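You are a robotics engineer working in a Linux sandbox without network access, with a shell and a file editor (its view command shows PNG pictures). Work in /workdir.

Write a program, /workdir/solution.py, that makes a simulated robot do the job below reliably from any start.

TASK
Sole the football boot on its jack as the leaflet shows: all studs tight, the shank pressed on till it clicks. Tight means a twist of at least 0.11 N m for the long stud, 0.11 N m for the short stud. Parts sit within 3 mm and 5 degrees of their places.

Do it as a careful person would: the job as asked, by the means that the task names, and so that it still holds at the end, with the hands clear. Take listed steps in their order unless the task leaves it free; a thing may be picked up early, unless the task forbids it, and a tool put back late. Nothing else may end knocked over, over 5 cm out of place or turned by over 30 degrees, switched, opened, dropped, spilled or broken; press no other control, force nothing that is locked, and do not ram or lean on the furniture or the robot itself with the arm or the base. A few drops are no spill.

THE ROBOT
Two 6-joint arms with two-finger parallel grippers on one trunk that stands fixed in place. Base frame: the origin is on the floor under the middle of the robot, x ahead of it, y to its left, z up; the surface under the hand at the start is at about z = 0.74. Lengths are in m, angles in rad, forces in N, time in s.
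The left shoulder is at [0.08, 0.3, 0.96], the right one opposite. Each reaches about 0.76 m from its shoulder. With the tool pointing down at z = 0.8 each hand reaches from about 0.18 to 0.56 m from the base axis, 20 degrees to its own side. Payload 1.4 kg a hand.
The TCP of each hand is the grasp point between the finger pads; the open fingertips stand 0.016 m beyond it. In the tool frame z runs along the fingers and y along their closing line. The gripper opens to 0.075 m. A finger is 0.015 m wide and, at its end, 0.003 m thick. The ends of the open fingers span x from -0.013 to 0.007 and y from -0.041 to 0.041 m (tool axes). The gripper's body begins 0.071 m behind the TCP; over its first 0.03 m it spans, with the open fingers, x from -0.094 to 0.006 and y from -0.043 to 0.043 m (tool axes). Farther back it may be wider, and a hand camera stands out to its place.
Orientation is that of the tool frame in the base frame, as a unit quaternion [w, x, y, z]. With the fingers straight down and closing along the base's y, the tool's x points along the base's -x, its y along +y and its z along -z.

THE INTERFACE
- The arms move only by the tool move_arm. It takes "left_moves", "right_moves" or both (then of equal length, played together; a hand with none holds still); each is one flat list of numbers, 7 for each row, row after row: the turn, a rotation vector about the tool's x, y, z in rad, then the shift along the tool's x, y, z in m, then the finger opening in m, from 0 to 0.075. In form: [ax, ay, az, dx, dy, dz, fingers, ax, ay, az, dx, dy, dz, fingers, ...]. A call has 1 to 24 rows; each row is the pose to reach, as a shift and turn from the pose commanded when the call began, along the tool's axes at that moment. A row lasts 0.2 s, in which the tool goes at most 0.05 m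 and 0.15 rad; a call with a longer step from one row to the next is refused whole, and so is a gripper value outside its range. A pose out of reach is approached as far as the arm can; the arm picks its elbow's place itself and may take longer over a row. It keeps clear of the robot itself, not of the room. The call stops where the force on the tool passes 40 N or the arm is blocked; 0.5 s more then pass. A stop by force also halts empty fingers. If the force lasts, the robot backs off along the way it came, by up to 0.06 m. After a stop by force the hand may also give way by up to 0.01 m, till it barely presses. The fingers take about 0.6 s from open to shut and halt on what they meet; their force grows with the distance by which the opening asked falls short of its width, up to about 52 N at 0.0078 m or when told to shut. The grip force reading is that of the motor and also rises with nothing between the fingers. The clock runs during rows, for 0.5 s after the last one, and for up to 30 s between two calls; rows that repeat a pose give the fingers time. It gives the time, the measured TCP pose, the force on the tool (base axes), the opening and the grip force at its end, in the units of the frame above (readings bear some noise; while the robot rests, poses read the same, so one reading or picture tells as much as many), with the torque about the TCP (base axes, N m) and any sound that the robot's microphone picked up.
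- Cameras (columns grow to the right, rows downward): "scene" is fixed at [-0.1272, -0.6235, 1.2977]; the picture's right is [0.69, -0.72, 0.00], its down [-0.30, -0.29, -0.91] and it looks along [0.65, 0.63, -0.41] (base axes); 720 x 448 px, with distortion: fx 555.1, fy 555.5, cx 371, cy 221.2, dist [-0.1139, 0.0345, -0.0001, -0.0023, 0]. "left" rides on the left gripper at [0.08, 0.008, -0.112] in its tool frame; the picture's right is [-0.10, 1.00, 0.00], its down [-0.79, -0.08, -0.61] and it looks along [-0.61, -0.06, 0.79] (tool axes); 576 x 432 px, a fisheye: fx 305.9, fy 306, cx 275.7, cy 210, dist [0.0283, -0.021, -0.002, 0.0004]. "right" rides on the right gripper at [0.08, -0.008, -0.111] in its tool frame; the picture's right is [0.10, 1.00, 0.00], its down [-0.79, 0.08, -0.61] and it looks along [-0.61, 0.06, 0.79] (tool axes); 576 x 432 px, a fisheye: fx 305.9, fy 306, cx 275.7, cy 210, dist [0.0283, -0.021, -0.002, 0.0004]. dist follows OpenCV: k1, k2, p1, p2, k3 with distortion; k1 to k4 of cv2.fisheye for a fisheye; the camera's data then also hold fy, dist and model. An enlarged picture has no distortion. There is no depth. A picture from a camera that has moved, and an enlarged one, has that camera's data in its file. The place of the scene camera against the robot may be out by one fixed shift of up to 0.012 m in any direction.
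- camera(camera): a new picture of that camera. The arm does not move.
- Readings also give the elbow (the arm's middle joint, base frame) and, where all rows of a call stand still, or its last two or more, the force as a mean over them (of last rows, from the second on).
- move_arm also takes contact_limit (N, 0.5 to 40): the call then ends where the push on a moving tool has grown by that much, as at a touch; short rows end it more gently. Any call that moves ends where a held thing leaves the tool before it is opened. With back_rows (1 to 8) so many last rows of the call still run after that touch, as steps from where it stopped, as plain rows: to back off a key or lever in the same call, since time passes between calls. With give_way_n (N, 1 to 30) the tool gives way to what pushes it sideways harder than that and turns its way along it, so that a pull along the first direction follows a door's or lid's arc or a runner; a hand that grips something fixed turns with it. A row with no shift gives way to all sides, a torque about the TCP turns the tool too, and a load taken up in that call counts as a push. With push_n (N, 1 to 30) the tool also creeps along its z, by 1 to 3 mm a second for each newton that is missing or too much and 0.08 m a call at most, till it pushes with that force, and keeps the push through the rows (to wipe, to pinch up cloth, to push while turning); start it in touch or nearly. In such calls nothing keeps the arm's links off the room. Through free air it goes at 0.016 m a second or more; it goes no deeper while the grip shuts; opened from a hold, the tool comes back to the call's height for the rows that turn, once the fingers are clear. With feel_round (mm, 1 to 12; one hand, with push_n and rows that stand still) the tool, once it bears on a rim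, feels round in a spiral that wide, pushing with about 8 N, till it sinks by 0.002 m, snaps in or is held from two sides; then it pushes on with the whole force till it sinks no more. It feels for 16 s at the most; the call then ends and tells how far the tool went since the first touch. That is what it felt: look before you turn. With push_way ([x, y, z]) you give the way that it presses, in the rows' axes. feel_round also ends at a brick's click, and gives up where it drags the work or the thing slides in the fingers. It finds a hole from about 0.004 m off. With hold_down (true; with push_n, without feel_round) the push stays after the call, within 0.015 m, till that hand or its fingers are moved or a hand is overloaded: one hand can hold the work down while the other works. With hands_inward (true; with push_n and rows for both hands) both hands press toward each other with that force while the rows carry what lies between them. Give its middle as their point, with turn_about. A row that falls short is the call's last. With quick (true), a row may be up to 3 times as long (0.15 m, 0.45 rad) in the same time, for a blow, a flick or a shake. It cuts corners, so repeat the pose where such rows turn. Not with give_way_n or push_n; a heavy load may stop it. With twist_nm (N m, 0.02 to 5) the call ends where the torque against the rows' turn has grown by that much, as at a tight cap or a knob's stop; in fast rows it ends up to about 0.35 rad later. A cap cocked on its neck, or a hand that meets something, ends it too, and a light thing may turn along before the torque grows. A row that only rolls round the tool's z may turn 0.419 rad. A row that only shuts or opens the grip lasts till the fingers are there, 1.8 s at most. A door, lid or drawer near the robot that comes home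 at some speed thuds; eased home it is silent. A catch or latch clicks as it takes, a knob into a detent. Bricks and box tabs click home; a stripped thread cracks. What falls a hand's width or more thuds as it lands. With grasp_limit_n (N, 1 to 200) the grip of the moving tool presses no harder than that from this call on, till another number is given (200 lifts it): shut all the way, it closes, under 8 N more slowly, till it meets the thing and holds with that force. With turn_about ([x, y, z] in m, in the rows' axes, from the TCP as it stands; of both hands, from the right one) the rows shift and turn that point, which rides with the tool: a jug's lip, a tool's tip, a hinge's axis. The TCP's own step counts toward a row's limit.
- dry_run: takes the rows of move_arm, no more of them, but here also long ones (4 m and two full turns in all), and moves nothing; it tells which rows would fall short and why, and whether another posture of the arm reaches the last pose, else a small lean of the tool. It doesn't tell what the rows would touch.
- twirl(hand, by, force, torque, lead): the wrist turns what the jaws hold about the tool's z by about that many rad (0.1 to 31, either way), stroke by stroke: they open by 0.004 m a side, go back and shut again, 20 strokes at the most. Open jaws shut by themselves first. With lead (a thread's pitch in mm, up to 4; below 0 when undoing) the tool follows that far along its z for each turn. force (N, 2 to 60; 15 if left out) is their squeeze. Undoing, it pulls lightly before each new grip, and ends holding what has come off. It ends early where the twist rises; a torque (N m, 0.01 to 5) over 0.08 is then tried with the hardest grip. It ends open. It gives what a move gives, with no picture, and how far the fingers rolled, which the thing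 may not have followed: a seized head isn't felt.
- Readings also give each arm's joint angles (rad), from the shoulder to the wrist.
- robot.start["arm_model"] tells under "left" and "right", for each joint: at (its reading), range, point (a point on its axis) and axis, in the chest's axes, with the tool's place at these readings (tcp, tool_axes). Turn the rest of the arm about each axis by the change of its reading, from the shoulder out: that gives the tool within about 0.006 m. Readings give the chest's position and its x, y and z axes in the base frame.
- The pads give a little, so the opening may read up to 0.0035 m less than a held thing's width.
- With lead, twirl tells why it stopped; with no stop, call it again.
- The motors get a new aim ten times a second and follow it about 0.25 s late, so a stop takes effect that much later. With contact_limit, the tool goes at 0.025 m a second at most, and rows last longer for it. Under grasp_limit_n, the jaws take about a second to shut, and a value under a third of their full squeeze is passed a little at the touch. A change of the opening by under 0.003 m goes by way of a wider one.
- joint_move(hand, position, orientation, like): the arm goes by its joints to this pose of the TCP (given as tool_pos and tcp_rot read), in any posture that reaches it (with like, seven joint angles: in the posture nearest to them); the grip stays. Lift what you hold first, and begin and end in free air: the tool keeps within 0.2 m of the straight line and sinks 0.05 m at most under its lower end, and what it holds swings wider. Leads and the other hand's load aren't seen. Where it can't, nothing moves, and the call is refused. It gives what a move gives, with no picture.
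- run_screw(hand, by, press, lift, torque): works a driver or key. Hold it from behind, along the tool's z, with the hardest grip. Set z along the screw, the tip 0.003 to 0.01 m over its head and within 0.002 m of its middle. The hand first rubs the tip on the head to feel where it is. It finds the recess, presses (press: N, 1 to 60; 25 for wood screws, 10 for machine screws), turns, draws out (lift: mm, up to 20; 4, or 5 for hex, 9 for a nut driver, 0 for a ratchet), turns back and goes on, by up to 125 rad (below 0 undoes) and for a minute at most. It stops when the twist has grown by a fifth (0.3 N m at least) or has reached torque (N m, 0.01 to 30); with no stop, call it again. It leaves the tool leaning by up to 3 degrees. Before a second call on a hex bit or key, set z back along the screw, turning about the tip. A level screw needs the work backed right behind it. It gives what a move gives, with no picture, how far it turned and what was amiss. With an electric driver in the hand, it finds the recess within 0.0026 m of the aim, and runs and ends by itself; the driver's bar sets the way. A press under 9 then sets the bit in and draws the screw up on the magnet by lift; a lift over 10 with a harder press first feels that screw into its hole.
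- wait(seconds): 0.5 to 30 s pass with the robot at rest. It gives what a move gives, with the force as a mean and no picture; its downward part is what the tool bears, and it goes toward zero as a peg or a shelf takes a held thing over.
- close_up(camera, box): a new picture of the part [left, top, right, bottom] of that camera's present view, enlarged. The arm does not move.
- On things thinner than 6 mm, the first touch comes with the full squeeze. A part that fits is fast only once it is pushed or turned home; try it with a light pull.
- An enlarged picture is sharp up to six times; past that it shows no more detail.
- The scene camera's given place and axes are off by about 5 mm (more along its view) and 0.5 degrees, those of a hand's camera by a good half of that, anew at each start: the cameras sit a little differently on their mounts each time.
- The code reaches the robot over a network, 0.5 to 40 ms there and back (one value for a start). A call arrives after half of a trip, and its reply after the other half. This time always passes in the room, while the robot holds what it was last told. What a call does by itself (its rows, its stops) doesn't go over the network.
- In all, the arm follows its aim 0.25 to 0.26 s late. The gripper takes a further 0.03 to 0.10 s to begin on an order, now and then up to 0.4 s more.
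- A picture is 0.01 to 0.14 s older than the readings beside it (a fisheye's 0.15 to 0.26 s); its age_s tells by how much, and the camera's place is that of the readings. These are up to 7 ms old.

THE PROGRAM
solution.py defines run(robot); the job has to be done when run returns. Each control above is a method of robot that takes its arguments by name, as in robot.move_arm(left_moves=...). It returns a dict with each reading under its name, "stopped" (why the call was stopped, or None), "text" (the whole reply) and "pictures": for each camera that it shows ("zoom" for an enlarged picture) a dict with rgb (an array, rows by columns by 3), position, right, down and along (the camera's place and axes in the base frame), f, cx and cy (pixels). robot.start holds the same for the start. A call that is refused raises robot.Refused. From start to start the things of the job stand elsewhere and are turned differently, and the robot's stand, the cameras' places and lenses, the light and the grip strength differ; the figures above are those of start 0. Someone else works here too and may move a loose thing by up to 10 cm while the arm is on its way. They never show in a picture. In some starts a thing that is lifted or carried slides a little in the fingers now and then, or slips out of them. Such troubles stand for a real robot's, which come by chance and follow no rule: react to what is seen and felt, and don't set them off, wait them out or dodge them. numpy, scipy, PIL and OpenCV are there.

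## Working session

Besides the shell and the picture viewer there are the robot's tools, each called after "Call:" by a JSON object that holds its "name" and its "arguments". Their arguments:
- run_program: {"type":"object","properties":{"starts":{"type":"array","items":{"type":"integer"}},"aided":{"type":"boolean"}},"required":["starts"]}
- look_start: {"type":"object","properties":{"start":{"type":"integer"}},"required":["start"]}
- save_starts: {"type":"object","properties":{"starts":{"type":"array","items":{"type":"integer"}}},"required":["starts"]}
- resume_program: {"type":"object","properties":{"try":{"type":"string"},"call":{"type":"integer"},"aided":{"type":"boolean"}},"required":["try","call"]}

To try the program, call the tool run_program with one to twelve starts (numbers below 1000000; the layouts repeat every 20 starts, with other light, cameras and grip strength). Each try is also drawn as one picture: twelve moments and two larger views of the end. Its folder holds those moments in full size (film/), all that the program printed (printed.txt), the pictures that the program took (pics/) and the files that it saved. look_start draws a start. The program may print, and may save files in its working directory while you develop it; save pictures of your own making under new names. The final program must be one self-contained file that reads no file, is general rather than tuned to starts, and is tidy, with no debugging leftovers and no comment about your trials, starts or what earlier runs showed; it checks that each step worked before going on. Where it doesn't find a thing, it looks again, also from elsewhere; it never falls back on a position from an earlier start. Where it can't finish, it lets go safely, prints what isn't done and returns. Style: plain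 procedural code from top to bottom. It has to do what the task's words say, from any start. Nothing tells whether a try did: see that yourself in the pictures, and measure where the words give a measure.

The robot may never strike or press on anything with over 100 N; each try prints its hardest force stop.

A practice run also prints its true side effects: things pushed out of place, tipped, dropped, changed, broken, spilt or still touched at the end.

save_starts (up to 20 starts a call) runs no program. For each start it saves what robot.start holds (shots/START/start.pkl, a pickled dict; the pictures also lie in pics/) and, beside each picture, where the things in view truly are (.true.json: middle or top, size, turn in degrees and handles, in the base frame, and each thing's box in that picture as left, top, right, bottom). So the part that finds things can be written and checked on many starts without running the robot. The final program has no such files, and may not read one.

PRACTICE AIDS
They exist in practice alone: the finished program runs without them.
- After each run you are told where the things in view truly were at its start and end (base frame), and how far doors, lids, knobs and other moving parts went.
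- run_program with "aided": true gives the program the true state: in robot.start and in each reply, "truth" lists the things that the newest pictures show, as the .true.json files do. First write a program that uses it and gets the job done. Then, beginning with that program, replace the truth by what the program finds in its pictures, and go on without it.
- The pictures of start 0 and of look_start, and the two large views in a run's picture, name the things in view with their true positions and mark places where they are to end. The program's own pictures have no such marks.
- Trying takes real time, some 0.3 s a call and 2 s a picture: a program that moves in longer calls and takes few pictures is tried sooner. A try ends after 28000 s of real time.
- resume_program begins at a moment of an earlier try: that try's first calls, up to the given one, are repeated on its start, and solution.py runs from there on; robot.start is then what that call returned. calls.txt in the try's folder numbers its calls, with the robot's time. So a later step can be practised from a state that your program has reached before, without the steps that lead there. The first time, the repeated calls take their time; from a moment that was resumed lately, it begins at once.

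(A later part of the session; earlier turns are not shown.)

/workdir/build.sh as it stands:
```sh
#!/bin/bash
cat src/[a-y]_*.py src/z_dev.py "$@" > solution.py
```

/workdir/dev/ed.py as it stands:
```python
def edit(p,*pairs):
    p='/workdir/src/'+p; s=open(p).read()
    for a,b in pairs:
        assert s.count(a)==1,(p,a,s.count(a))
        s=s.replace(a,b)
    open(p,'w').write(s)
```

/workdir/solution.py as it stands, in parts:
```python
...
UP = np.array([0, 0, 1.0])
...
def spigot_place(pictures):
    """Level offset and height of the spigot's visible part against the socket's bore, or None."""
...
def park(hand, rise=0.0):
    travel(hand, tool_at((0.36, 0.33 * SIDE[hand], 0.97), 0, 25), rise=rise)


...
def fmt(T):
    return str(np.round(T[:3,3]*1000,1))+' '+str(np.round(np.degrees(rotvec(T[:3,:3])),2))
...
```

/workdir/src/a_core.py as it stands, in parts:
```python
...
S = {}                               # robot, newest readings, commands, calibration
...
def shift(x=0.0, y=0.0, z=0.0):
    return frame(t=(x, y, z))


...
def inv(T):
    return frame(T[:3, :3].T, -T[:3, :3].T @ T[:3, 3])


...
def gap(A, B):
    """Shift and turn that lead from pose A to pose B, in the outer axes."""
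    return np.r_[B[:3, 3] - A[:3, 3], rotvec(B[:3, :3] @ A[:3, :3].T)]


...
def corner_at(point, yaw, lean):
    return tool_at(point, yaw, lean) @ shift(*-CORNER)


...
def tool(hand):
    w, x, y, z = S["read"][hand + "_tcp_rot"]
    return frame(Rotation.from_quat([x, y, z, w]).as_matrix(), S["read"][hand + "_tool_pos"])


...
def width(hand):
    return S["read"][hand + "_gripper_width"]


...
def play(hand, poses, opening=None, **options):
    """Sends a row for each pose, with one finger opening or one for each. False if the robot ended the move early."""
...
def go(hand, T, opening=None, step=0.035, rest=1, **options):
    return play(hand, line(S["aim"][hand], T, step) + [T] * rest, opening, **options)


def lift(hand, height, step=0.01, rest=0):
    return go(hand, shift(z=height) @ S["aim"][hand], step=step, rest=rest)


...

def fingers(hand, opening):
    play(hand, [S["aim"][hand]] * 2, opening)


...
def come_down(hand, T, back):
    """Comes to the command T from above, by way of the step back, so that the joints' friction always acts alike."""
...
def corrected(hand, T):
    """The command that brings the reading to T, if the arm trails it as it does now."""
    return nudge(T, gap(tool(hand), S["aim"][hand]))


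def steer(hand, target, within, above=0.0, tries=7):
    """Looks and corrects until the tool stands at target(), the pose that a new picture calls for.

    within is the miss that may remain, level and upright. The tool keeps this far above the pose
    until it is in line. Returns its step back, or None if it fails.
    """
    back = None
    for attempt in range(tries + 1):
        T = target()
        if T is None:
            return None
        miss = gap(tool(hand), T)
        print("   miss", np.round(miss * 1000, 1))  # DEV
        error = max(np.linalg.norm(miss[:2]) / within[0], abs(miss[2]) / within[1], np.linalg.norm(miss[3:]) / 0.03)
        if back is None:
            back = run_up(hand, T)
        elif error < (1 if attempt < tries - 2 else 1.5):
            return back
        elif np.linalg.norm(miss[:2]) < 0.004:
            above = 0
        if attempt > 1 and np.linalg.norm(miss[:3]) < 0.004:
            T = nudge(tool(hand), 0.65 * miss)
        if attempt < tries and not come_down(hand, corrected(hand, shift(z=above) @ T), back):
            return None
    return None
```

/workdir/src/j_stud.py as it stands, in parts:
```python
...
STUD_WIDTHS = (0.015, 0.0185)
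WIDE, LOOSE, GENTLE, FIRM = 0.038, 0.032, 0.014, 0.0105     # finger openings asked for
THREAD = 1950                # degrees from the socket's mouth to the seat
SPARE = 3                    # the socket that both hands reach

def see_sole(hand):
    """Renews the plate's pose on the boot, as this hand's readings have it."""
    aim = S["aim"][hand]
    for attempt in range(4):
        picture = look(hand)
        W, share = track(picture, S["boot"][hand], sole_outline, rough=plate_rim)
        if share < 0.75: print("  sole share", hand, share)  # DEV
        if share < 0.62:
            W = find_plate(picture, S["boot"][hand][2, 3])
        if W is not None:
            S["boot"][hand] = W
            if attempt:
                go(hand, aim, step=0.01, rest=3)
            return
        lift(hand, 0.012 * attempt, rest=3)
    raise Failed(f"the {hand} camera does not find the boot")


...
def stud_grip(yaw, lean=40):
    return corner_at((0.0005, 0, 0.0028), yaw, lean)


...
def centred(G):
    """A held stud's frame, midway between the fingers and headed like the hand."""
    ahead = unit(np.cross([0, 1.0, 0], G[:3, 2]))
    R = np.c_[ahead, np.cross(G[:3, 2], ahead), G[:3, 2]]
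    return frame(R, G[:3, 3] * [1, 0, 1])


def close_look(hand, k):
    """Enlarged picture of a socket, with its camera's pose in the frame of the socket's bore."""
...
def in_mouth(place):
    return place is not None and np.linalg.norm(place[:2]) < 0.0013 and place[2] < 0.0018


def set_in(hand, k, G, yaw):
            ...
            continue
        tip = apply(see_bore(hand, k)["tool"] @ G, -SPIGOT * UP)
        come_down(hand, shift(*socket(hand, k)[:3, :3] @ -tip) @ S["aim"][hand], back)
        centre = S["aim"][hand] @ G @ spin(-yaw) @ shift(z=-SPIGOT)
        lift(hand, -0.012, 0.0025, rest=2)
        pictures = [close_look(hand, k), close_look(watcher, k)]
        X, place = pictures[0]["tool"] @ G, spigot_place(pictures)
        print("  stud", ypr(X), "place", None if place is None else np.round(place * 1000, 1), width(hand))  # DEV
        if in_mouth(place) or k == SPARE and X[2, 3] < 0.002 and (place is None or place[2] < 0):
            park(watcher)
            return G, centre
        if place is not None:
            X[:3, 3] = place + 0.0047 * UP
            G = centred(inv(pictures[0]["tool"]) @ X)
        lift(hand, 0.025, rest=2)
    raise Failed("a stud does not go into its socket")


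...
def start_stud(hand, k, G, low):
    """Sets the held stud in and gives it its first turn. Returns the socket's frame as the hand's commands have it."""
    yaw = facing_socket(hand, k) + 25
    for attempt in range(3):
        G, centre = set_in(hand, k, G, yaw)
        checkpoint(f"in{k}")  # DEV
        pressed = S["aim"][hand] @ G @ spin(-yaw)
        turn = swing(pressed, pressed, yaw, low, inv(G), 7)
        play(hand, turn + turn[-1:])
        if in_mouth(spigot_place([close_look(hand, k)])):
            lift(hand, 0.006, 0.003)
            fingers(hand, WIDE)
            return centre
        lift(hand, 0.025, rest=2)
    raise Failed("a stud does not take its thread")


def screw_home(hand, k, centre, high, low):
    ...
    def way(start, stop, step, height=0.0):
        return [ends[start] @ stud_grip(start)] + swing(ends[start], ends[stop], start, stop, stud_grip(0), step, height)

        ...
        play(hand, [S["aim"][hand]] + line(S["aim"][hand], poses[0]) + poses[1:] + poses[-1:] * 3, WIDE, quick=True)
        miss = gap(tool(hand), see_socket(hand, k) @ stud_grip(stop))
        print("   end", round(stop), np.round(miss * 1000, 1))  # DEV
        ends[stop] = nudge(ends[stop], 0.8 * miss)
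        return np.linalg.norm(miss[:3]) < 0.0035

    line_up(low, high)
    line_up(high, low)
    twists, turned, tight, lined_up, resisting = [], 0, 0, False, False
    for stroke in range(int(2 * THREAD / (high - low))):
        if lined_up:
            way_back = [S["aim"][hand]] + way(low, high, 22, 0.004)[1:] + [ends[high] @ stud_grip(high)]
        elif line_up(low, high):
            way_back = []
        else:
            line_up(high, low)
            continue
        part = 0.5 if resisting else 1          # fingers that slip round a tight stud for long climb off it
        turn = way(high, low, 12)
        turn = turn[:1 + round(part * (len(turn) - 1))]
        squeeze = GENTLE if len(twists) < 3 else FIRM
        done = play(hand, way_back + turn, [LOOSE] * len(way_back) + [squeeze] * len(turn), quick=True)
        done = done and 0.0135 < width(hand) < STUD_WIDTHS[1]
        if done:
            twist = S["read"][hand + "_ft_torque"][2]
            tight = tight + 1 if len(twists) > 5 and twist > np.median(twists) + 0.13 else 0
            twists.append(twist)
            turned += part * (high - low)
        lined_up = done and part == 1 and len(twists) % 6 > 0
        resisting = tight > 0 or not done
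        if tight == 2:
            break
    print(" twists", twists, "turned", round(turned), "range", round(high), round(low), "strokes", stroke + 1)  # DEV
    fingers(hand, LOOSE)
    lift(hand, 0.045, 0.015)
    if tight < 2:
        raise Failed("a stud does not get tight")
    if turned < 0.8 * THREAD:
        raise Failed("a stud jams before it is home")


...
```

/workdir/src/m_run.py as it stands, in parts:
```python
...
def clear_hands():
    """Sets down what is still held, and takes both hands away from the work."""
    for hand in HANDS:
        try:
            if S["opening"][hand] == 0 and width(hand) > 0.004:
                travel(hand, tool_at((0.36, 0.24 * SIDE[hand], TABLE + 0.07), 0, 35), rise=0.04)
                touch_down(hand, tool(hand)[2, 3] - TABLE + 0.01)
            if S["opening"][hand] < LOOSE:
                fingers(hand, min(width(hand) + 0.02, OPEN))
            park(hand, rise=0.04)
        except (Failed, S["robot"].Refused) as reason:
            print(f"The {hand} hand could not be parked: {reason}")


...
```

```bash
cd /workdir/dev && cp -r ../src ../old/src_e && cat > /tmp/e.py <<'EOF'
from ed import edit
edit('a_core.py',
('''def fingers(hand, opening):''','''def held_fast(hand):
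    """Whether what the hand grips withstands a light pull. If not, the hand ends raised."""
    before, aim = tool(hand), S["aim"][hand]
    lift(hand, 0.035, rest=2)
    print("  pull", np.round(gap(before, tool(hand)) * 1000, 1))  # DEV
    if gap(before, tool(hand))[2] > 0.007:
        return False
    go(hand, aim, step=0.01)
    return True


def fingers(hand, opening):'''),
('''        if attempt < tries and not come_down(hand, corrected(hand, shift(z=above) @ T), back):
            return None
''','''        if attempt < tries and not come_down(hand, corrected(hand, shift(z=above) @ T), back):
            return None
        if np.linalg.norm(gap(tool(hand), S["aim"][hand])[:3]) > 0.03:       # something holds the hand up
            go(hand, tool(hand), step=0.01)
            return None
'''))
edit('j_stud.py',
("corner_at((0.0005, 0, 0.0028), yaw, lean)","corner_at((-0.0007, 0, 0.0028), yaw, lean)"),
('''        if in_mouth(place) or k == SPARE and X[2, 3] < 0.002 and (place is None or place[2] < 0):
            park(watcher)
            return G, centre
        if place is not None:
            X[:3, 3] = place + 0.0047 * UP
            G = centred(inv(pictures[0]["tool"]) @ X)
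        lift(hand, 0.025, rest=2)
''','''        sunk = k == SPARE and X[2, 3] < 0.002 and (place is None or place[2] < 0)
        if place is not None and not sunk:
            X[:3, 3] = place + 0.0047 * UP
            G = centred(inv(pictures[0]["tool"]) @ X)
        if sunk or in_mouth(place):
            park(watcher)
            return G, centre
        lift(hand, 0.025, rest=2)
'''),
('''        if in_mouth(spigot_place([close_look(hand, k)])):
            lift(hand, 0.006, 0.003)
            fingers(hand, WIDE)
            return centre
        lift(hand, 0.025, rest=2)
''','''        see_sole(hand)
        picture = close_look(hand, k)
        print("  turned", fmt(picture["tool"] @ G))  # DEV
        if np.linalg.norm((picture["tool"] @ G)[:2, 3]) < 0.0022 or in_mouth(spigot_place([picture])) or held_fast(hand):
            lift(hand, 0.006, 0.003)
            fingers(hand, WIDE)
            return centre
'''),
('''    twists, turned, tight, lined_up, resisting = [], 0, 0, False, False
''','''    twists, slips, turned, lined_up, resisting = [], [], 0, False, False
'''),
('''        part = 0.5 if resisting else 1          # fingers that slip round a tight stud for long climb off it
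        turn = way(high, low, 12)
        turn = turn[:1 + round(part * (len(turn) - 1))]
        squeeze = GENTLE if len(twists) < 3 else FIRM
        done = play(hand, way_back + turn, [LOOSE] * len(way_back) + [squeeze] * len(turn), quick=True)
        done = done and 0.0135 < width(hand) < STUD_WIDTHS[1]
        if done:
            twist = S["read"][hand + "_ft_torque"][2]
            tight = tight + 1 if len(twists) > 5 and twist > np.median(twists) + 0.13 else 0
            twists.append(twist)
            turned += part * (high - low)
        lined_up = done and part == 1 and len(twists) % 6 > 0
        resisting = tight > 0 or not done
        if tight == 2:
            break
    print(" twists", twists, "turned", round(turned), "range", round(high), round(low), "strokes", stroke + 1)  # DEV
''','''        turn, squeeze, short = way(high, low, 12), GENTLE if len(twists) < 3 else FIRM, resisting and len(twists) > 5
        if short:                    # fingers that slip round a tight stud for long climb off it
            turn, squeeze = turn[:1] + turn[:3], HARD if max(twists) < 0.35 else FIRM
        resisting = not play(hand, way_back + turn, [LOOSE] * len(way_back) + [squeeze] * len(turn), quick=True)
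        resisting = resisting or not 0.0135 < width(hand) < STUD_WIDTHS[1]
        if not resisting:
            twists.append(S["read"][hand + "_ft_torque"][2])
            turned += 24 if short else high - low
            resisting = len(twists) > 5 and twists[-1] > np.median(twists) + 0.12
            slips += [twists[-1] - np.median(twists)] * int(resisting)
        lined_up = not resisting and not short and len(twists) % 6 > 0
        tight = len(slips) > 1 and sum(slips) > 0.45
        if tight:
            break
    print(" twists", twists, "turned", round(turned), "range", round(high), round(low), "strokes", stroke + 1, S["read"][hand + "_finger_force"])  # DEV
'''),
("    if tight < 2:\n","    if not tight:\n"),
("twists, slips, turned, lined_up, resisting = [], [], 0, False, False","twists, slips, turned = [], [], 0\n    lined_up = resisting = tight = False"),
("WIDE, LOOSE, GENTLE, FIRM = 0.038, 0.032, 0.014, 0.0105 ","WIDE, LOOSE, GENTLE, FIRM, HARD = 0.038, 0.032, 0.014, 0.0105, 0.006 "))
edit('m_run.py',
('''if S["opening"][hand] == 0 and width(hand) > 0.004:''','''if S["opening"][hand] == 0 and width(hand) > 0.004 and not held_fast(hand):'''))
EOF
PYTHONPATH=. python /tmp/e.py && cd .. && ./build.sh && python -c "import ast;ast.parse(open('solution.py').read())" && sed -n '/^def screw_home/,/^def relay/p' src/j_stud.py; sed -n '/checkpoint seen/,/checkpoint home1/p' runs/034_start48/printed.txt | cut -c1-200
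```

```text
def screw_home(hand, k, centre, high, low):
    """Turns a started stud stroke by stroke, from the high heading to the low, until the fingers slip on it."""
    ends = {high: centre, low: centre}

    def way(start, stop, step, height=0.0):
        return [ends[start] @ stud_grip(start)] + swing(ends[start], ends[stop], start, stop, stud_grip(0), step, height)

    def line_up(start, stop):
        """Swings the open fingers to one end, and corrects that end by a picture."""
        poses = way(start, stop, 18, 0.004)
        play(hand, [S["aim"][hand]] + line(S["aim"][hand], poses[0]) + poses[1:] + poses[-1:] * 3, WIDE, quick=True)
        miss = gap(tool(hand), see_socket(hand, k) @ stud_grip(stop))
        print("   end", round(stop), np.round(miss * 1000, 1))  # DEV
        ends[stop] = nudge(ends[stop], 0.8 * miss)
        return np.linalg.norm(miss[:3]) < 0.0035

    line_up(low, high)
    line_up(high, low)
    twists, slips, turned = [], [], 0
    lined_up = resisting = tight = False
    for stroke in range(int(2 * THREAD / (high - low))):
        if lined_up:
            way_back = [S["aim"][hand]] + way(low, high, 22, 0.004)[1:] + [ends[high] @ stud_grip(high)]
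        elif line_up(low, high):
            way_back = []
        else:
            line_up(high, low)
            continue
        turn, squeeze, short = way(high, low, 12), GENTLE if len(twists) < 3 else FIRM, resisting and len(twists) > 5
        if short:                    # fingers that slip round a tight stud for long climb off it
            turn, squeeze = turn[:1] + turn[:3], HARD if max(twists) < 0.35 else FIRM
        resisting = not play(hand, way_back + turn, [LOOSE] * len(way_back) + [squeeze] * len(turn), quick=True)
        resisting = resisting or not 0.0135 < width(hand) < STUD_WIDTHS[1]
        if not resisting:
            twists.append(S["read"][hand + "_ft_torque"][2])
            turned += 24 if short else high - low
            resisting = len(twists) > 5 and twists[-1] > np.median(twists) + 0.12
            slips += [twists[-1] - np.median(twists)] * int(resisting)
        lined_up = not resisting and not short and len(twists) % 6 > 0
        tight = len(slips) > 1 and sum(slips) > 0.45
        if tight:
            break
    print(" twists", twists, "turned", round(turned), "range", round(high), round(low), "strokes", stroke + 1, S["read"][hand + "_finger_force"])  # DEV
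    fingers(hand, LOOSE)
    lift(hand, 0.045, 0.015)
    if not tight:
        raise Failed("a stud does not get tight")
    if turned < 0.8 * THREAD:
        raise Failed("a stud jams before it is home")


def relay_stud(colour):
== checkpoint seen call 13 t 10.1 real 28
 locate plate_outline [655.6 344.5 753.3] yaw -13.5 tilt [1.8 0.4] 0.75 0.8 0.0008543081828561712
   miss [  6.7  -4.8 -37.3   1.4  -9.1 -19.8]
   miss [ -3.7   3.9 -17.   -4.7  10.   13.4]
   miss [ -0.    1.2 -11.7   3.8  -0.1   1.9]
   miss [ 0.3 -0.5  0.3 -2.7 -2.1  2.4]
  on closing [-0.3  0.5 -0.5] [ 0.08  0.17 -0.28] 0.0572
== checkpoint plateheld call 26 t 28.5 real 60
 plate on boot [-7.1 10.5 43.9] [2.12 1.15 0.21] 0.92
   miss [-10.9  -6.7 -35.7 -20.2  37.   -2.8]
 plate on boot [ 1.  -3.6  9.1] [-0.51 -0.5  -0.64] 0.94
   miss [ 3.1  1.   0.2  9.  -8.9 10.8]
 plate on boot [-0.1 -0.2  7.2] [-0.23 -0.    0.15] 0.94
   miss [ 0.3 -0.1  1.8 -0.  -4.1 -2.7]
 plate on boot [0.5 0.2 0.7] [ 0.36 -0.1   0.18] 0.94
 plate on boot [0.7 0.4 0.5] [-0.06 -0.03  0.19] 0.98
== checkpoint donesoleplate call 38 t 44.2 real 92
 locate holder_rim [ 482.6 -215.2  762.1] yaw 68.8 tilt [-2.8 -1. ] 0.67 1.0 0.0005304820581674357
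 stock {0: 'red', 1: 'silver', 2: 'silver', 3: 'silver', 4: 'red', 5: 'silver'}
 locate holder_rim [ 471.7 -225.3  751.3] yaw 67.0 tilt [ 1.4 -0.1] 0.77 0.95 0.0005518135091524011
 stock {0: 'red', 1: 'silver', 2: 'silver', 3: 'silver', 4: 'red', 5: 'silver'}
   miss [ -0.4  -3.1 -40.1  -0.8   2.9  -0.8]
   miss [  3.2   5.4 -14.6  10.9   0.8   6.1]
   miss [  0.6  -0.3 -11.9  -6.1  -2.4   5.1]
   miss [ 0.2  1.5 -2.4 -0.8 -6.1 -1.1]
   miss [ 0.6 -1.2  1.3  0.8 -1.7 -7.4]
  on closing [ 0.2 -0.2  0.7] [-0.03  0.01  0.04] 0.016
   miss [  1.8   4.2 -19.6   1.6 -12.4   6.6]
   miss [-0.2 -0.1 -3.8  2.4 10.9 -1.9]
   miss [ 1.2  0.1 -0.3 -1.1 -1.1 -0.5]
  bore left [0.1 0.  0. ] [-0.  0.  0.] 0.97
  spigot [ 0.7 -0.4] [1.2 0. ] [0.16 0.37]
  stud [ 1.2 -0.3  4.4] yaw 11.9 tilt [-0.3  0.2] place [-0.6 -0.8  0.6] 0.016
== checkpoint in0 call 71 t 98.6 real 197
  spigot [0.6] [0.2] [0.12]
   end 42 [-2.  -3.6  2.4  5.9 -8.6  2.1]
   end -68 [-0.9 -1.8  2.2  2.1  9.9 -9.1]
   end 42 [ 0.8 -0.4  1.7  1.1 -2.8 -0.7]
   end 42 [ 0.5 -0.6  1.  -0.8 -7.3 -0.2]
   end 42 [-1.  -1.3  0.5  4.8  3.9 -5. ]
   end 42 [ 1.1 -0.1  1.5 -3.   0.6 -2.1]
 twists [0.09, 0.02, 0.02, 0.02, 0.07, 0.04, 0.09, 0.04, 0.07, 0.05, 0.06, 0.07, 0.01, 0.07, 0.08, 0.05, 0.05, 0.07, 0.23, 0.3] turned 2145 range 42 -68 strokes 20
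== checkpoint home0 call 109 t 220.8 real 460
 locate holder_rim [ 479.7 -215.8  760.8] yaw 68.2 tilt [-3.  0.] 0.76 1.0 0.0005442976743548651
 stock {0: 'red', 1: 'silver', 2: 'silver', 3: 'silver', 5: 'silver'}
   miss [ -9.7  -3.7 -40.4 -13.1   8.4 -16.6]
   miss [ -0.3   3.  -11.   14.4   1.1   9.8]
   miss [-2.4 -0.  -2.1 -2.1  2.9 -2.4]
   miss [-0.6 -0.7  0.9  2.8 -7.1  3.1]
  on closing [-0.1 -0.3 -0.2] [-0.09  0.03  0.07] 0.016
   miss [ -6.3   0.4 -21.3  -2.1  15.6   4.9]
   miss [-2.2  1.4 -4.4  7.4  3.4  0. ]
   miss [-0.4  0.   0.6 -2.6 -1.7 -2. ]
  bore right [-0.5  0.4 -0. ] [-0.  0. -0.] 1.0
  spigot [-7.2 -1. ] [1.5 0.8] [0.   0.37]
  stud [ 1.1  1.  -0.6] yaw 38.4 tilt [-0.4 -0.4] place None 0.0159
   miss [  3.   -2.9 -36.   -0.1 -11.7 -11.5]
   miss [ -3.9   1.  -17.3  -1.3  15.9   7.3]
   miss [  0.3   0.2 -10.6  -0.6  -0.8   0.8]
   miss [ 1.3 -0.4 -1.7  1.6  0.1  0.4]
   miss [ 0.2 -0.2  0.   1.1 -1.3  3. ]
  on closing [ 0.   0.5 -0.1] [ 0.02 -0.04 -0.08] 0.0157
   miss [  2.2   4.5 -21.2  -0.2 -11.4   4.4]
   miss [-0.6  0.2 -6.3 -0.1 12.5  1.4]
   miss [-1.  -1.1 -0.4 -0.3  1.4 -3.3]
  bore left [0.2 0.4 0. ] [-0.  0.  0.] 0.97
  spigot [-0.9  4.1] [2.5 2.3] [0.26 0.31]
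  stud [4.7 1.3 5.1] yaw 11.0 tilt [-1.7  0.1] place [4.6 1.5 2.4] 0.0157
   miss [ 1.5 -3.1 -1.1 -9.2 -8.  -2. ]
   miss [-0.9  3.6 -7.   7.6  9.   2. ]
   miss [-0.  -1.4  0.5  2.6  0.9 -2.6]
  bore left [0.2 0.4 0. ] [-0.  0.  0.] 0.94
  spigot [ 0.4 -0.1] [0.  0.2] [0.32 0.4 ]
  stud [-0.3 -0.5  6.7] yaw 10.7 tilt [-0.5 -0. ] place [-0.2 -0.4  0.1] 0.0155
== checkpoint in1 call 178 t 318.0 real 649
  spigot [0.2] [0.] [0.15]
   end 41 [-0.3 -2.5  2.3  9.8 -2.5  0.9]
   end -69 [-1.5 -1.5  1.6 -0.2  8.  -7. ]
   end 41 [-0.6 -1.2  1.3 -1.7 -6.3 -1.8]
   end 41 [ 0.4  0.1  0.5 -0.4 -1.5 -2. ]
   end 41 [ 0.1 -1.   0.4 -3.9 -0.6  1.1]
   end 41 [-0.1  0.4 -1.5  2.5  6.2 -3.5]
 twists [0.03, 0.07, 0.08, 0.04, 0.03, 0.02, 0.1, 0.02, 0.08, 0.04, 0.09, 0.04, 0.07, 0.0, 0.04, 0.03, 0.05, 0.05, 0.11, 0.3, 0.52] turned 2255 range 41 -69 strokes 21
== checkpoint home1 call 217 t 442.6 real 860
```

Call:
{"name": "run_program", "arguments": {"starts": [52,63,66,71]}}

```text
start 52: the program ran to its end; ended at 893 s after 461 calls; force stops 6, the hardest at 40 N; side effects: none; picture: runs/036_start52/film.png
truly, at the start (base frame, m): sole plate middle [0.645, 0.351, 0.761], turned -23.0 degrees; long stud middle [0.345, -0.089, 0.76], turned -98.0 degrees; long stud middle [0.388, -0.145, 0.76], turned -98.0 degrees; short stud middle [0.352, -0.04, 0.758], turned -98.0 degrees; short stud middle [0.339, -0.139, 0.758], turned -98.0 degrees; short stud middle [0.401, -0.046, 0.758], turned -98.0 degrees; short stud middle [0.395, -0.096, 0.758], turned -98.0 degrees; shank middle [0.567, -0.17, 0.744], turned -83.0 degrees; football boot middle [0.538, 0.087, 0.833], turned -90.0 degrees; stud holder middle [0.37, -0.093, 0.747], turned -98.0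 degrees; plate rest middle [0.643, 0.355, 0.747], turned -23.0 degrees; leaflet middle [0.764, -0.298, 0.873], turned -90.0 degrees
truly, at the end (base frame, m): sole plate middle [0.538, 0.086, 0.909], turned -89.0 degrees; long stud middle [0.52, 0.184, 0.915], turned -76.0 degrees; long stud middle [0.56, 0.185, 0.915], turned -75.0 degrees; short stud middle [0.559, -0.003, 0.916], turned 40.0 degrees; short stud middle [0.336, -0.138, 0.758], turned -96.0 degrees; short stud middle [0.512, 0.052, 0.913], turned -96.0 degrees; short stud middle [0.567, 0.053, 0.913], turned -86.0 degrees; shank middle [0.567, -0.17, 0.744], turned -83.0 degrees; football boot middle [0.538, 0.086, 0.833], turned -89.0 degrees; stud holder middle [0.366, -0.091, 0.747], turned -97.0 degrees; plate rest middle [0.643, 0.355, 0.747], turned -23.0 degrees; leaflet middle [0.764, -0.298, 0.873], turned -90.0 degrees
ached as far as the arm can: row 6 (row 6: the arm can't take that pose from this posture; short by 0.005 m and 0.175 rad) stops so far: 4, the hardest at 40 N
   end 78 [  17.8   -3.7   -1.    37.   347.  -640.1]
r t=875.2 err [22.3 10.3 28.5] lag [   6 -367  807 -405   26   49] F [6.9, 2.9, 0.2] T [0.06, 0.07, 0.05] w 0.0379 0.0 right hand out of reach, approached as far as the arm can: row 2 (row 2: the arm can't take that pose from this posture; short by 0.01 m and 0.122 rad) stops so far: 5, the hardest at 40 N stopped in row 2 (right hand): the force on the tool passed its limit at 40 N (the readings are from after the stop); the commanded pose is now the measured one
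   end -14 [   12.      2.8    -1.6   427.    419.1 -2187.4]
r t=880.0 err [ 3.2 21.6 64.3] lag [  -144   5174 -10303   5913   -594   -975] F [-2.2, 0.1, 3.2] T [0.04, 0.09, -0.05] w 0.0384 0.5 right hand out of reach, approached as far as the arm can: row 20 (row 20: the arm can't take that pose from this posture; short by 0.005 m and 0.192 rad) stops so far: 5, the hardest at 40 N
   end 78 [  1.7   2.1   4.3 -34.  -39.6  14.4]
r t=881.0 err [42.6 -1.  69.8] lag [   158  -9818  20204 -11050    730   1356] F [-1.5, -1.7, 9.3] T [0.07, 0.29, -0.09] w 0.0384 0.7 right hand out of reach, approached as far as the arm can: row 2 (row 2: the arm can't take that pose from this posture; short by 0.002 m and 0.122 rad) stops so far: 5, the hardest at 40 N
  sole share right 0.31103092783505154
 locate plate_outline [609.3 172.  942.5] yaw -126.4 tilt [-5.5  0.8] 0.55 0.29 0.002672531033932791
r t=883.3 err [10.5 17.1 35.6] lag [ -14 -332  775 -393    2 -116] F [8.5, 2.5, 0.8] T [0.03, 0.09, 0.0] w 0.0381 0.1 stops so far: 6, the hardest at 40 N stopped in row 2 (right hand): the force on the tool passed its limit at 40 N (the readings are from after the stop); the commanded pose is now the measured one
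r t=885.6 err [ 2.4  1.6 16.7] lag [ -4  20  20  -7 -11  -3] F [5.9, 0.7, 4.0] T [0.0, 0.14, 0.01] w 0.0381 0.7 stops so far: 6, the hardest at 40 N
   end -14 [  -16.1     6.5   -42.8   104.9   221.4 -1583. ]
Not done: short studs, shank (row 22 steps farther than a row can; nothing moved).
l t=887.8 err [ 1.  -3.7  6.3] lag [-11   7  17 -14   3   0] F [1.2, 1.7, 1.2] T [0.01, -0.02, -0.03] w 0.0747 0.1 stops so far: 6, the hardest at 40 N
r t=893.4 err [0.8 0.7 6.7] lag [ 1 26 -4  9  6  2] F [1.5, -0.5, -0.1] T [0.03, -0.02, 0.03] w 0.038 0.1 stops so far: 6, the hardest at 40 N
real time 1870

start 63: the program ran to its end; ended at 509 s after 266 calls; force stops 0; side effects: none; picture: runs/036_start63/film.png
truly, at the start (base frame, m): sole plate middle [0.421, 0.362, 0.761], turned -30.0 degrees; long stud middle [0.397, -0.163, 0.76], turned -87.0 degrees; long stud middle [0.45, -0.21, 0.76], turned -87.0 degrees; short stud middle [0.395, -0.113, 0.758], turned -87.0 degrees; short stud middle [0.4, -0.213, 0.758], turned -87.0 degrees; short stud middle [0.445, -0.11, 0.758], turned -87.0 degrees; short stud middle [0.447, -0.16, 0.758], turned -87.0 degrees; shank middle [0.525, -0.128, 0.744], turned -51.0 degrees; plate rest middle [0.42, 0.366, 0.747], turned -30.0 degrees; stud holder middle [0.422, -0.161, 0.747], turned -87.0 degrees; football boot middle [0.538, 0.087, 0.833], turned -90.0 degrees; leaflet middle [0.808, -0.155, 0.873], turned -92.0 degrees
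truly, at the end (base frame, m): sole plate middle [0.537, 0.087, 0.909], turned -90.0 degrees; long stud middle [0.56, 0.185, 0.915], turned -74.0 degrees; long stud middle [0.52, 0.185, 0.915], turned -77.0 degrees; short stud middle [0.566, 0.053, 0.918], turned -47.0 degrees; short stud middle [0.395, -0.206, 0.758], turned -88.0 degrees; short stud middle [0.441, -0.104, 0.758], turned -88.0 degrees; short stud middle [0.443, -0.154, 0.758], turned -88.0 degrees; shank middle [0.525, -0.128, 0.744], turned -51.0 degrees; plate rest middle [0.42, 0.366, 0.747], turned -30.0 degrees; stud holder middle [0.418, -0.155, 0.747], turned -88.0 degrees; football boot middle [0.537, 0.087, 0.833], turned -90.0 degrees
iss [-0.1 -0.7  0.2  1.   2.7  1. ]
  bore left [ 1.1 -0.2  0. ] [-0.  0. -0.] 0.97
  spigot [ 0.3 -0.6] [1.  0.2] [0.26 0.33]
  stud [ 0.5 -0.3  3.8] yaw 10.8 tilt [-1.  -0.2] place [-0.7 -0.4  0.6] 0.0156
== checkpoint in1 call 150 t 278.0 real 557
  turned [-0.9 -0.2  5.2] [  0.1   -0.25 -68.75]
   end 41 [-0.  -0.9  2.9 -5.5 10.4  7.5]
   end -69 [  2.4   0.   -2.  -13.6 -22.1   2.4]
   end 41 [ 0.5 -0.3  1.3 -1.1 -1.4  3.3]
   end 41 [-1.   0.9  0.8 -3.8  1.8  2.4]
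   end 41 [ 0.5 -0.4 -0.   1.1 -6.9 -1.7]
   end 41 [ 0.1  0.4 -1.   2.3  2.1 -4.2]
   end 41 [-0.5 -0.5 -1.1 -1.9  6.6 -1.1]
 twists [0.07, 0.09, 0.08, 0.11, 0.06, 0.07, 0.06, 0.07, 0.09, 0.06, 0.08, 0.04, 0.11, 0.11, 0.08, 0.05, 0.05, 0.07, 0.09, 0.24, 0.64] turned 2224 range 41 -69 strokes 21 55.4
== checkpoint home1 call 192 t 399.2 real 754
== checkpoint donelongstuds call 192 t 399.2 real 754
 locate holder_rim [ 422.8 -158.6  755.7] yaw 90.3 tilt [-1.  -1.6] 0.83 1.0 0.000513054919573312
 stock {1: 'silver', 2: 'silver', 3: 'silver', 5: 'silver'}
   miss [  3.   -0.5 -35.9  -0.8 -16.6  17.1]
   miss [ -7.4  -3.6 -21.9   6.5  21.6  -2.9]
   miss [  0.4  -0.2 -11.5  -0.9  -0.7  -5.2]
   miss [ 0.1 -1.1 -0.1 -1.3 -2.6  3.9]
  on closing [0.4 0.  0.1] [-0.03 -0.07  0.04] 0.016
   miss [  3.6   5.1 -18.5   3.6 -19.5   5.3]
   miss [ 1.5 -0.2  4.  -6.3 -5.8 -6.8]
   miss [-0.1  0.6 -1.2 -2.4  0.3 -5.2]
  bore left [-0.3 -0.6 -0. ] [ 0.  0. -0.] 1.0
  spigot [0.  1.5] [0.  0.8] [0.42 0.33]
  stud [ 2.4 -0.4  4. ] yaw -1.4 tilt [-1.1  0.3] place [ 1.5 -0.1  0.4] 0.0158
   miss [ -1.4   0.4   6.5  -3.4 -42.5   5.7]
   miss [ -1.1   0.2   6.4  13.5 -25.5  -0.2]
   miss [ -1.    0.3   6.4  11.2 -13.9   0.5]
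   miss [-0.8  0.4  6.4  3.4 -5.  -5.8]
   miss [ -1.    0.3   6.2   5.3 -19.8   4.6]
   miss [-0.8  0.4  6.3  1.5 -8.2  1.5]
   miss [-0.8  0.4  6.2 -0.1 -5.5  3.5]
   miss [-0.8  0.4  6.1  0.5 -8.5 -4.8]
   miss [-0.7  0.4  6.1  2.  -5.9  0.5]
   miss [ -0.8   0.4   6.1   3.1 -11.5   2.9]
   miss [ -0.8   0.4   6.1   2.  -14.    2.1]
   miss [-0.7  0.4  6.1  0.1 -3.1 -2.8]
   miss [ -0.8   0.4   6.   -1.2 -12.   -1.9]
   miss [-0.6  0.5  6.  -3.8 -3.5 -0.4]
   miss [ -0.8   0.3   5.9   3.3 -20.1  10.9]
   miss [-0.6  0.4  5.9  1.  -4.  -4.7]
   miss [ -0.7   0.4   5.9  -1.2 -14.5   7. ]
   miss [-0.5  0.4  5.9 -1.5 -2.6 -1. ]
   miss [ -0.6   0.4   5.8   0.8 -11.5  -6.8]
Not done: short studs, shank (a stud does not go into its socket).
  pull [-0.1 -0.4  2.1 10.6 42.2  2.5]
real time 998

start 66: the program ran to its end; ended at 244 s after 121 calls; force stops 0; side effects: none; picture: runs/036_start66/film.png
truly, at the start (base frame, m): sole plate middle [0.586, 0.422, 0.761], turned -8.0 degrees; long stud middle [0.451, -0.153, 0.76], turned -118.0 degrees; long stud middle [0.472, -0.221, 0.76], turned -118.0 degrees; short stud middle [0.474, -0.109, 0.758], turned -118.0 degrees; short stud middle [0.428, -0.197, 0.758], turned -118.0 degrees; short stud middle [0.519, -0.132, 0.758], turned -118.0 degrees; short stud middle [0.496, -0.176, 0.758], turned -118.0 degrees; shank middle [0.601, -0.221, 0.744], turned -83.0 degrees; stud holder middle [0.473, -0.165, 0.747], turned -118.0 degrees; football boot middle [0.538, 0.087, 0.833], turned -90.0 degrees; plate rest middle [0.583, 0.426, 0.747], turned -8.0 degrees; leaflet middle [0.812, -0.175, 0.873], turned -86.0 degrees
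truly, at the end (base frame, m): sole plate middle [0.536, 0.087, 0.909], turned -91.0 degrees; long stud middle [0.561, 0.185, 0.915], turned -114.0 degrees; long stud middle [0.469, -0.218, 0.76], turned -118.0 degrees; short stud middle [0.473, -0.106, 0.758], turned -118.0 degrees; short stud middle [0.425, -0.194, 0.758], turned -118.0 degrees; short stud middle [0.517, -0.13, 0.758], turned -118.0 degrees; short stud middle [0.493, -0.174, 0.758], turned -118.0 degrees; shank middle [0.601, -0.221, 0.744], turned -83.0 degrees; stud holder middle [0.471, -0.162, 0.747], turned -118.0 degrees; football boot middle [0.537, 0.087, 0.833], turned -91.0 degrees; plate rest middle [0.583, 0.426, 0.747], turned -8.0 degrees
 -1.4 -0.1  2.8]
 plate on boot [-0.2  0.4 11.3] [0.02 0.07 0.17] 0.93
   miss [-0.4 -0.2 -2.4 -1.4  0.3 -2.9]
 plate on boot [ 0.3 -1.2  6.5] [-0.31 -0.02  0.01] 0.94
   miss [ 1.2  0.3  2.5  0.6 -5.3 -0.2]
 plate on boot [0.5 0.4 9. ] [ 0.1  -0.07 -0.09] 0.94
   miss [-0.5  0.5  0.1  1.2  1.8  1.5]
 plate on boot [ 0.4 -0.2  0.4] [ 0.17 -0.03 -0.07] 0.93
 plate on boot [ 0.6 -0.1  0.2] [ 0.01 -0.02 -0.07] 0.98
== checkpoint donesoleplate call 44 t 54.4 real 107
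 locate holder_rim [ 473.5 -161.2  753.5] yaw 59.6 tilt [ 0.2 -2.2] 0.83 1.0 0.0006273763553521823
 stock {0: 'red', 1: 'silver', 2: 'silver', 3: 'silver', 4: 'red', 5: 'silver'}
 locate holder_rim [ 476.3 -165.9  755. ] yaw 64.4 tilt [ 0.7 -0.1] 0.78 0.99 0.00045447849702499817
 stock {0: 'red', 1: 'silver', 2: 'silver', 3: 'silver', 4: 'red', 5: 'silver'}
   miss [ -5.8  -3.2 -45.4  -8.2  10.3  -5.8]
   miss [  2.9   0.8  -8.3   1.8 -11.3   4.6]
   miss [-0.2  0.7 -2.4  3.1  0.2 -0.1]
   miss [ 0.2  0.4 -2.4  1.2  3.7  1.5]
   miss [-0.9 -0.2  0.5 -0.1 -1.7 -2.4]
  on closing [-0.1 -0.6  0.6] [-0.14  0.17 -0.18] 0.0159
   miss [  4.7  -1.4 -18.9   3.6 -28.1  -1.4]
   miss [-2.9  1.8 -4.   3.8  6.5  2.6]
   miss [ 0.4 -0.6  1.4 -0.9  0.7  0.4]
  bore left [0.6 0.1 0. ] [-0.  0. -0.] 1.0
  spigot [0.4 0. ] [0. 0.] [0.38 0.38]
  stud [2.2 0.  4.1] yaw 12.1 tilt [-1.1  0.1] place [-0.1 -0.4  0. ] 0.0156
== checkpoint in0 call 77 t 109.0 real 201
  turned [ 0.2 -0.8  4.3] [ -0.49  -2.11 -66.77]
   end 42 [  0.4  -2.9   1.9  13.1 -14.7  -1.8]
   end -68 [-0.9 -2.3 -0.5 -1.4 40.3 -9.2]
   end 42 [-1.2 -1.5  1.7  1.1 -2.8  3.7]
   end 42 [ 0.9  1.1 -0.3  2.9 -2.4 -2.9]
   end 42 [-0.  -0.1 -0.1 -0.6  2.2  1.3]
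   end 42 [ 0.   0.2  0.9  3.5 -1.1  4.8]
l t=235.6 err [-2.6 15.8 -3. ] lag [  155 -1124  2032 -2255   708  2291] F [0.2, 0.4, 0.5] T [-0.02, 0.0, -0.01] w 0.0376 0.1 left hand out of reach, approached as far as the arm can: row 1 (row 1: the arm can't take that pose from this posture; short by 0.0 m and 0.052 rad)
   end 42 [   0.3  -16.3   -0.2   82.1  -36.  1873.5]
l t=237.2 err [-4.6 23.5  1.4] lag [   -26   6034 -11836   7939   -418  -3273] F [0.4, -0.6, 1.0] T [0.05, -0.01, 0.02] w 0.0376 0.0 left hand out of reach, approached as far as the arm can: row 4 (row 4: joint 4 at its end (1 is at the shoulder); short by 0.001 m and 0.07 rad)
   end -68 [ -6.5   0.5  -3.6   5.2  -9.4 266.7]
Not done: long studs, short studs, shank (row 6 steps farther than a row can; nothing moved).
real time 500

start 71: the program ran to its end; ended at 1154 s after 569 calls; force stops 0; side effects: none; picture: runs/036_start71/film.png
truly, at the start (base frame, m): sole plate middle [0.453, 0.35, 0.761], turned 15.0 degrees; long stud middle [0.409, -0.172, 0.76], turned -77.0 degrees; long stud middle [0.469, -0.21, 0.76], turned -77.0 degrees; short stud middle [0.398, -0.123, 0.758], turned -77.0 degrees; short stud middle [0.421, -0.221, 0.758], turned -77.0 degrees; short stud middle [0.447, -0.112, 0.758], turned -77.0 degrees; short stud middle [0.458, -0.161, 0.758], turned -77.0 degrees; shank middle [0.583, -0.165, 0.744], turned -59.0 degrees; plate rest middle [0.45, 0.352, 0.747], turned 15.0 degrees; stud holder middle [0.434, -0.167, 0.747], turned -77.0 degrees; football boot middle [0.538, 0.087, 0.833], turned -90.0 degrees; leaflet middle [0.776, -0.165, 0.873], turned -98.0 degrees
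truly, at the end (base frame, m): sole plate middle [0.537, 0.086, 0.909], turned -91.0 degrees; long stud middle [0.56, 0.185, 0.915], turned -63.0 degrees; long stud middle [0.52, 0.185, 0.915], turned -60.0 degrees; short stud middle [0.566, 0.052, 0.913], turned -67.0 degrees; short stud middle [0.508, -0.003, 0.913], turned -40.0 degrees; short stud middle [0.511, 0.053, 0.913], turned -90.0 degrees; short stud middle [0.556, -0.003, 0.913], turned -69.0 degrees; shank middle [0.546, 0.116, 0.913], turned 89.0 degrees; plate rest middle [0.45, 0.352, 0.747], turned 15.0 degrees; stud holder middle [0.424, -0.163, 0.747], turned -78.0 degrees; football boot middle [0.537, 0.086, 0.833], turned -90.0 degrees
 would meet the robot's body; short by 0.003 m and 0.0 rad)
  down [ 0.4  0.2 -7.6  4.3 -1.6 13.3]
l t=1079.8 err [ -0.3  -0.6 -38.6] lag [  -5 -156  -34  192   -6   -7] F [0.3, 0.0, -0.3] T [-0.02, 0.01, -0.02] w 0.075 0.1 left hand out of reach, approached as far as the arm can: row 1 (row 1: the arm would meet the robot's body; short by 0.014 m and 0.0 rad)
l t=1080.5 err [  47.1  -27.2 -131.6] lag [ -132  -705   114   425  -411 -1045] F [0.4, 0.7, 0.1] T [-0.02, 0.0, -0.02] w 0.075 0.0 left hand out of reach, approached as far as the arm can: row 1 (row 1: the arm would meet the robot's body; short by 0.019 m and 0.122 rad)
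 locate shank_outline [310.7 153.2 751. ] yaw 112.5 tilt [ 0.3 -0. ] 0.92 0.98 0.00212902463064762
 shank left [310.7 153.2 751. ] yaw 112.5 tilt [ 0.3 -0. ] [(-90, 0, 30), (180, 0, 30), (180, -10, 30), (180, 0, 35)]
   miss [ -0.2   2.6 -42.5   4.2  38.4 -16.9]
   miss [  0.7   0.8 -11.8  -1.8   3.8   7.5]
   miss [ 0.  -0.3 -0.9 -1.2 -5.  -6.1]
  on closing [-3.   0.   0.3] [-0.03  1.31  0.06] 0.0207
== checkpoint shankleft call 530 t 1096.0 real 2173
 spot [380. 120. 748.] yaw 15.0 tilt [0. 0.] 0.7948381336405816
 locate shank_outline [386.2 119.7 749.3] yaw 14.4 tilt [0.9 1. ] 0.85 0.98 0.0021713751557299603
 shank left [386.2 119.7 749.3] yaw 14.4 tilt [0.9 1. ] [(-90, 0, 30), (0, 0, 30), (0, -10, 30), (0, 0, 35)]
   miss [  0.1  -1.  -29.9  -5.9  10.1  -9.8]
   miss [-1.1  2.4 -5.8  7.7  9.1  7.4]
   miss [ 0.4  0.7 -0.2  5.6 -1.6  5.5]
  down [ 2.   0.   1.5  5.2 -1.3  7. ]
  on closing [-2.2 -0.4 -0.1] [-0.3  -0.1   0.26] 0.0688
== checkpoint shankleft call 550 t 1126.9 real 2217
  shank [-2.1 -4.5 38.7] yaw -1.6 tilt [-0.3  1.5] 0.95 in hand [-0.1  1.2  1.3] [ 0.47 -0.15 -0.03]
   miss [  4.5  -3.4 -28.4   6.5 -24.9  29.2]
  shank [-1.5 -1.1  7.9] yaw 0.0 tilt [-0.   1.5] 0.93 in hand [-0.   0.7  1.6] [ 0.23 -0.09  0.04]
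   miss [  0.7  -1.4   2.5   2.1 -23.4   1.5]
  shank [ 0.7 -0.2 11.6] yaw -0.1 tilt [0.1 0.6] 0.8 in hand [-0.   0.6  1.6] [-0.03 -0.13 -0.06]
   miss [ 0.1  0.6 -1.3 -0.5 -5.2  0.9]
== checkpoint pegs call 557 t 1137.2 real 2236
l t=1142.9 err [-1.7  2.4  7.9] lag [  5  13  10 -22   8   8] F [1.9, -0.6, 3.9] T [0.18, 0.3, 0.05] w 0.0688 59.2 heard: snap
  pressed 3 True
  pegs [np.float64(1.0), np.float64(1.0), np.float64(0.0), np.float64(0.0), np.float64(0.0)]
== checkpoint doneshank call 567 t 1148.5 real 2260
The plate lies on the boot, all studs are tight, and the shank has clicked on.
real time 2266
```

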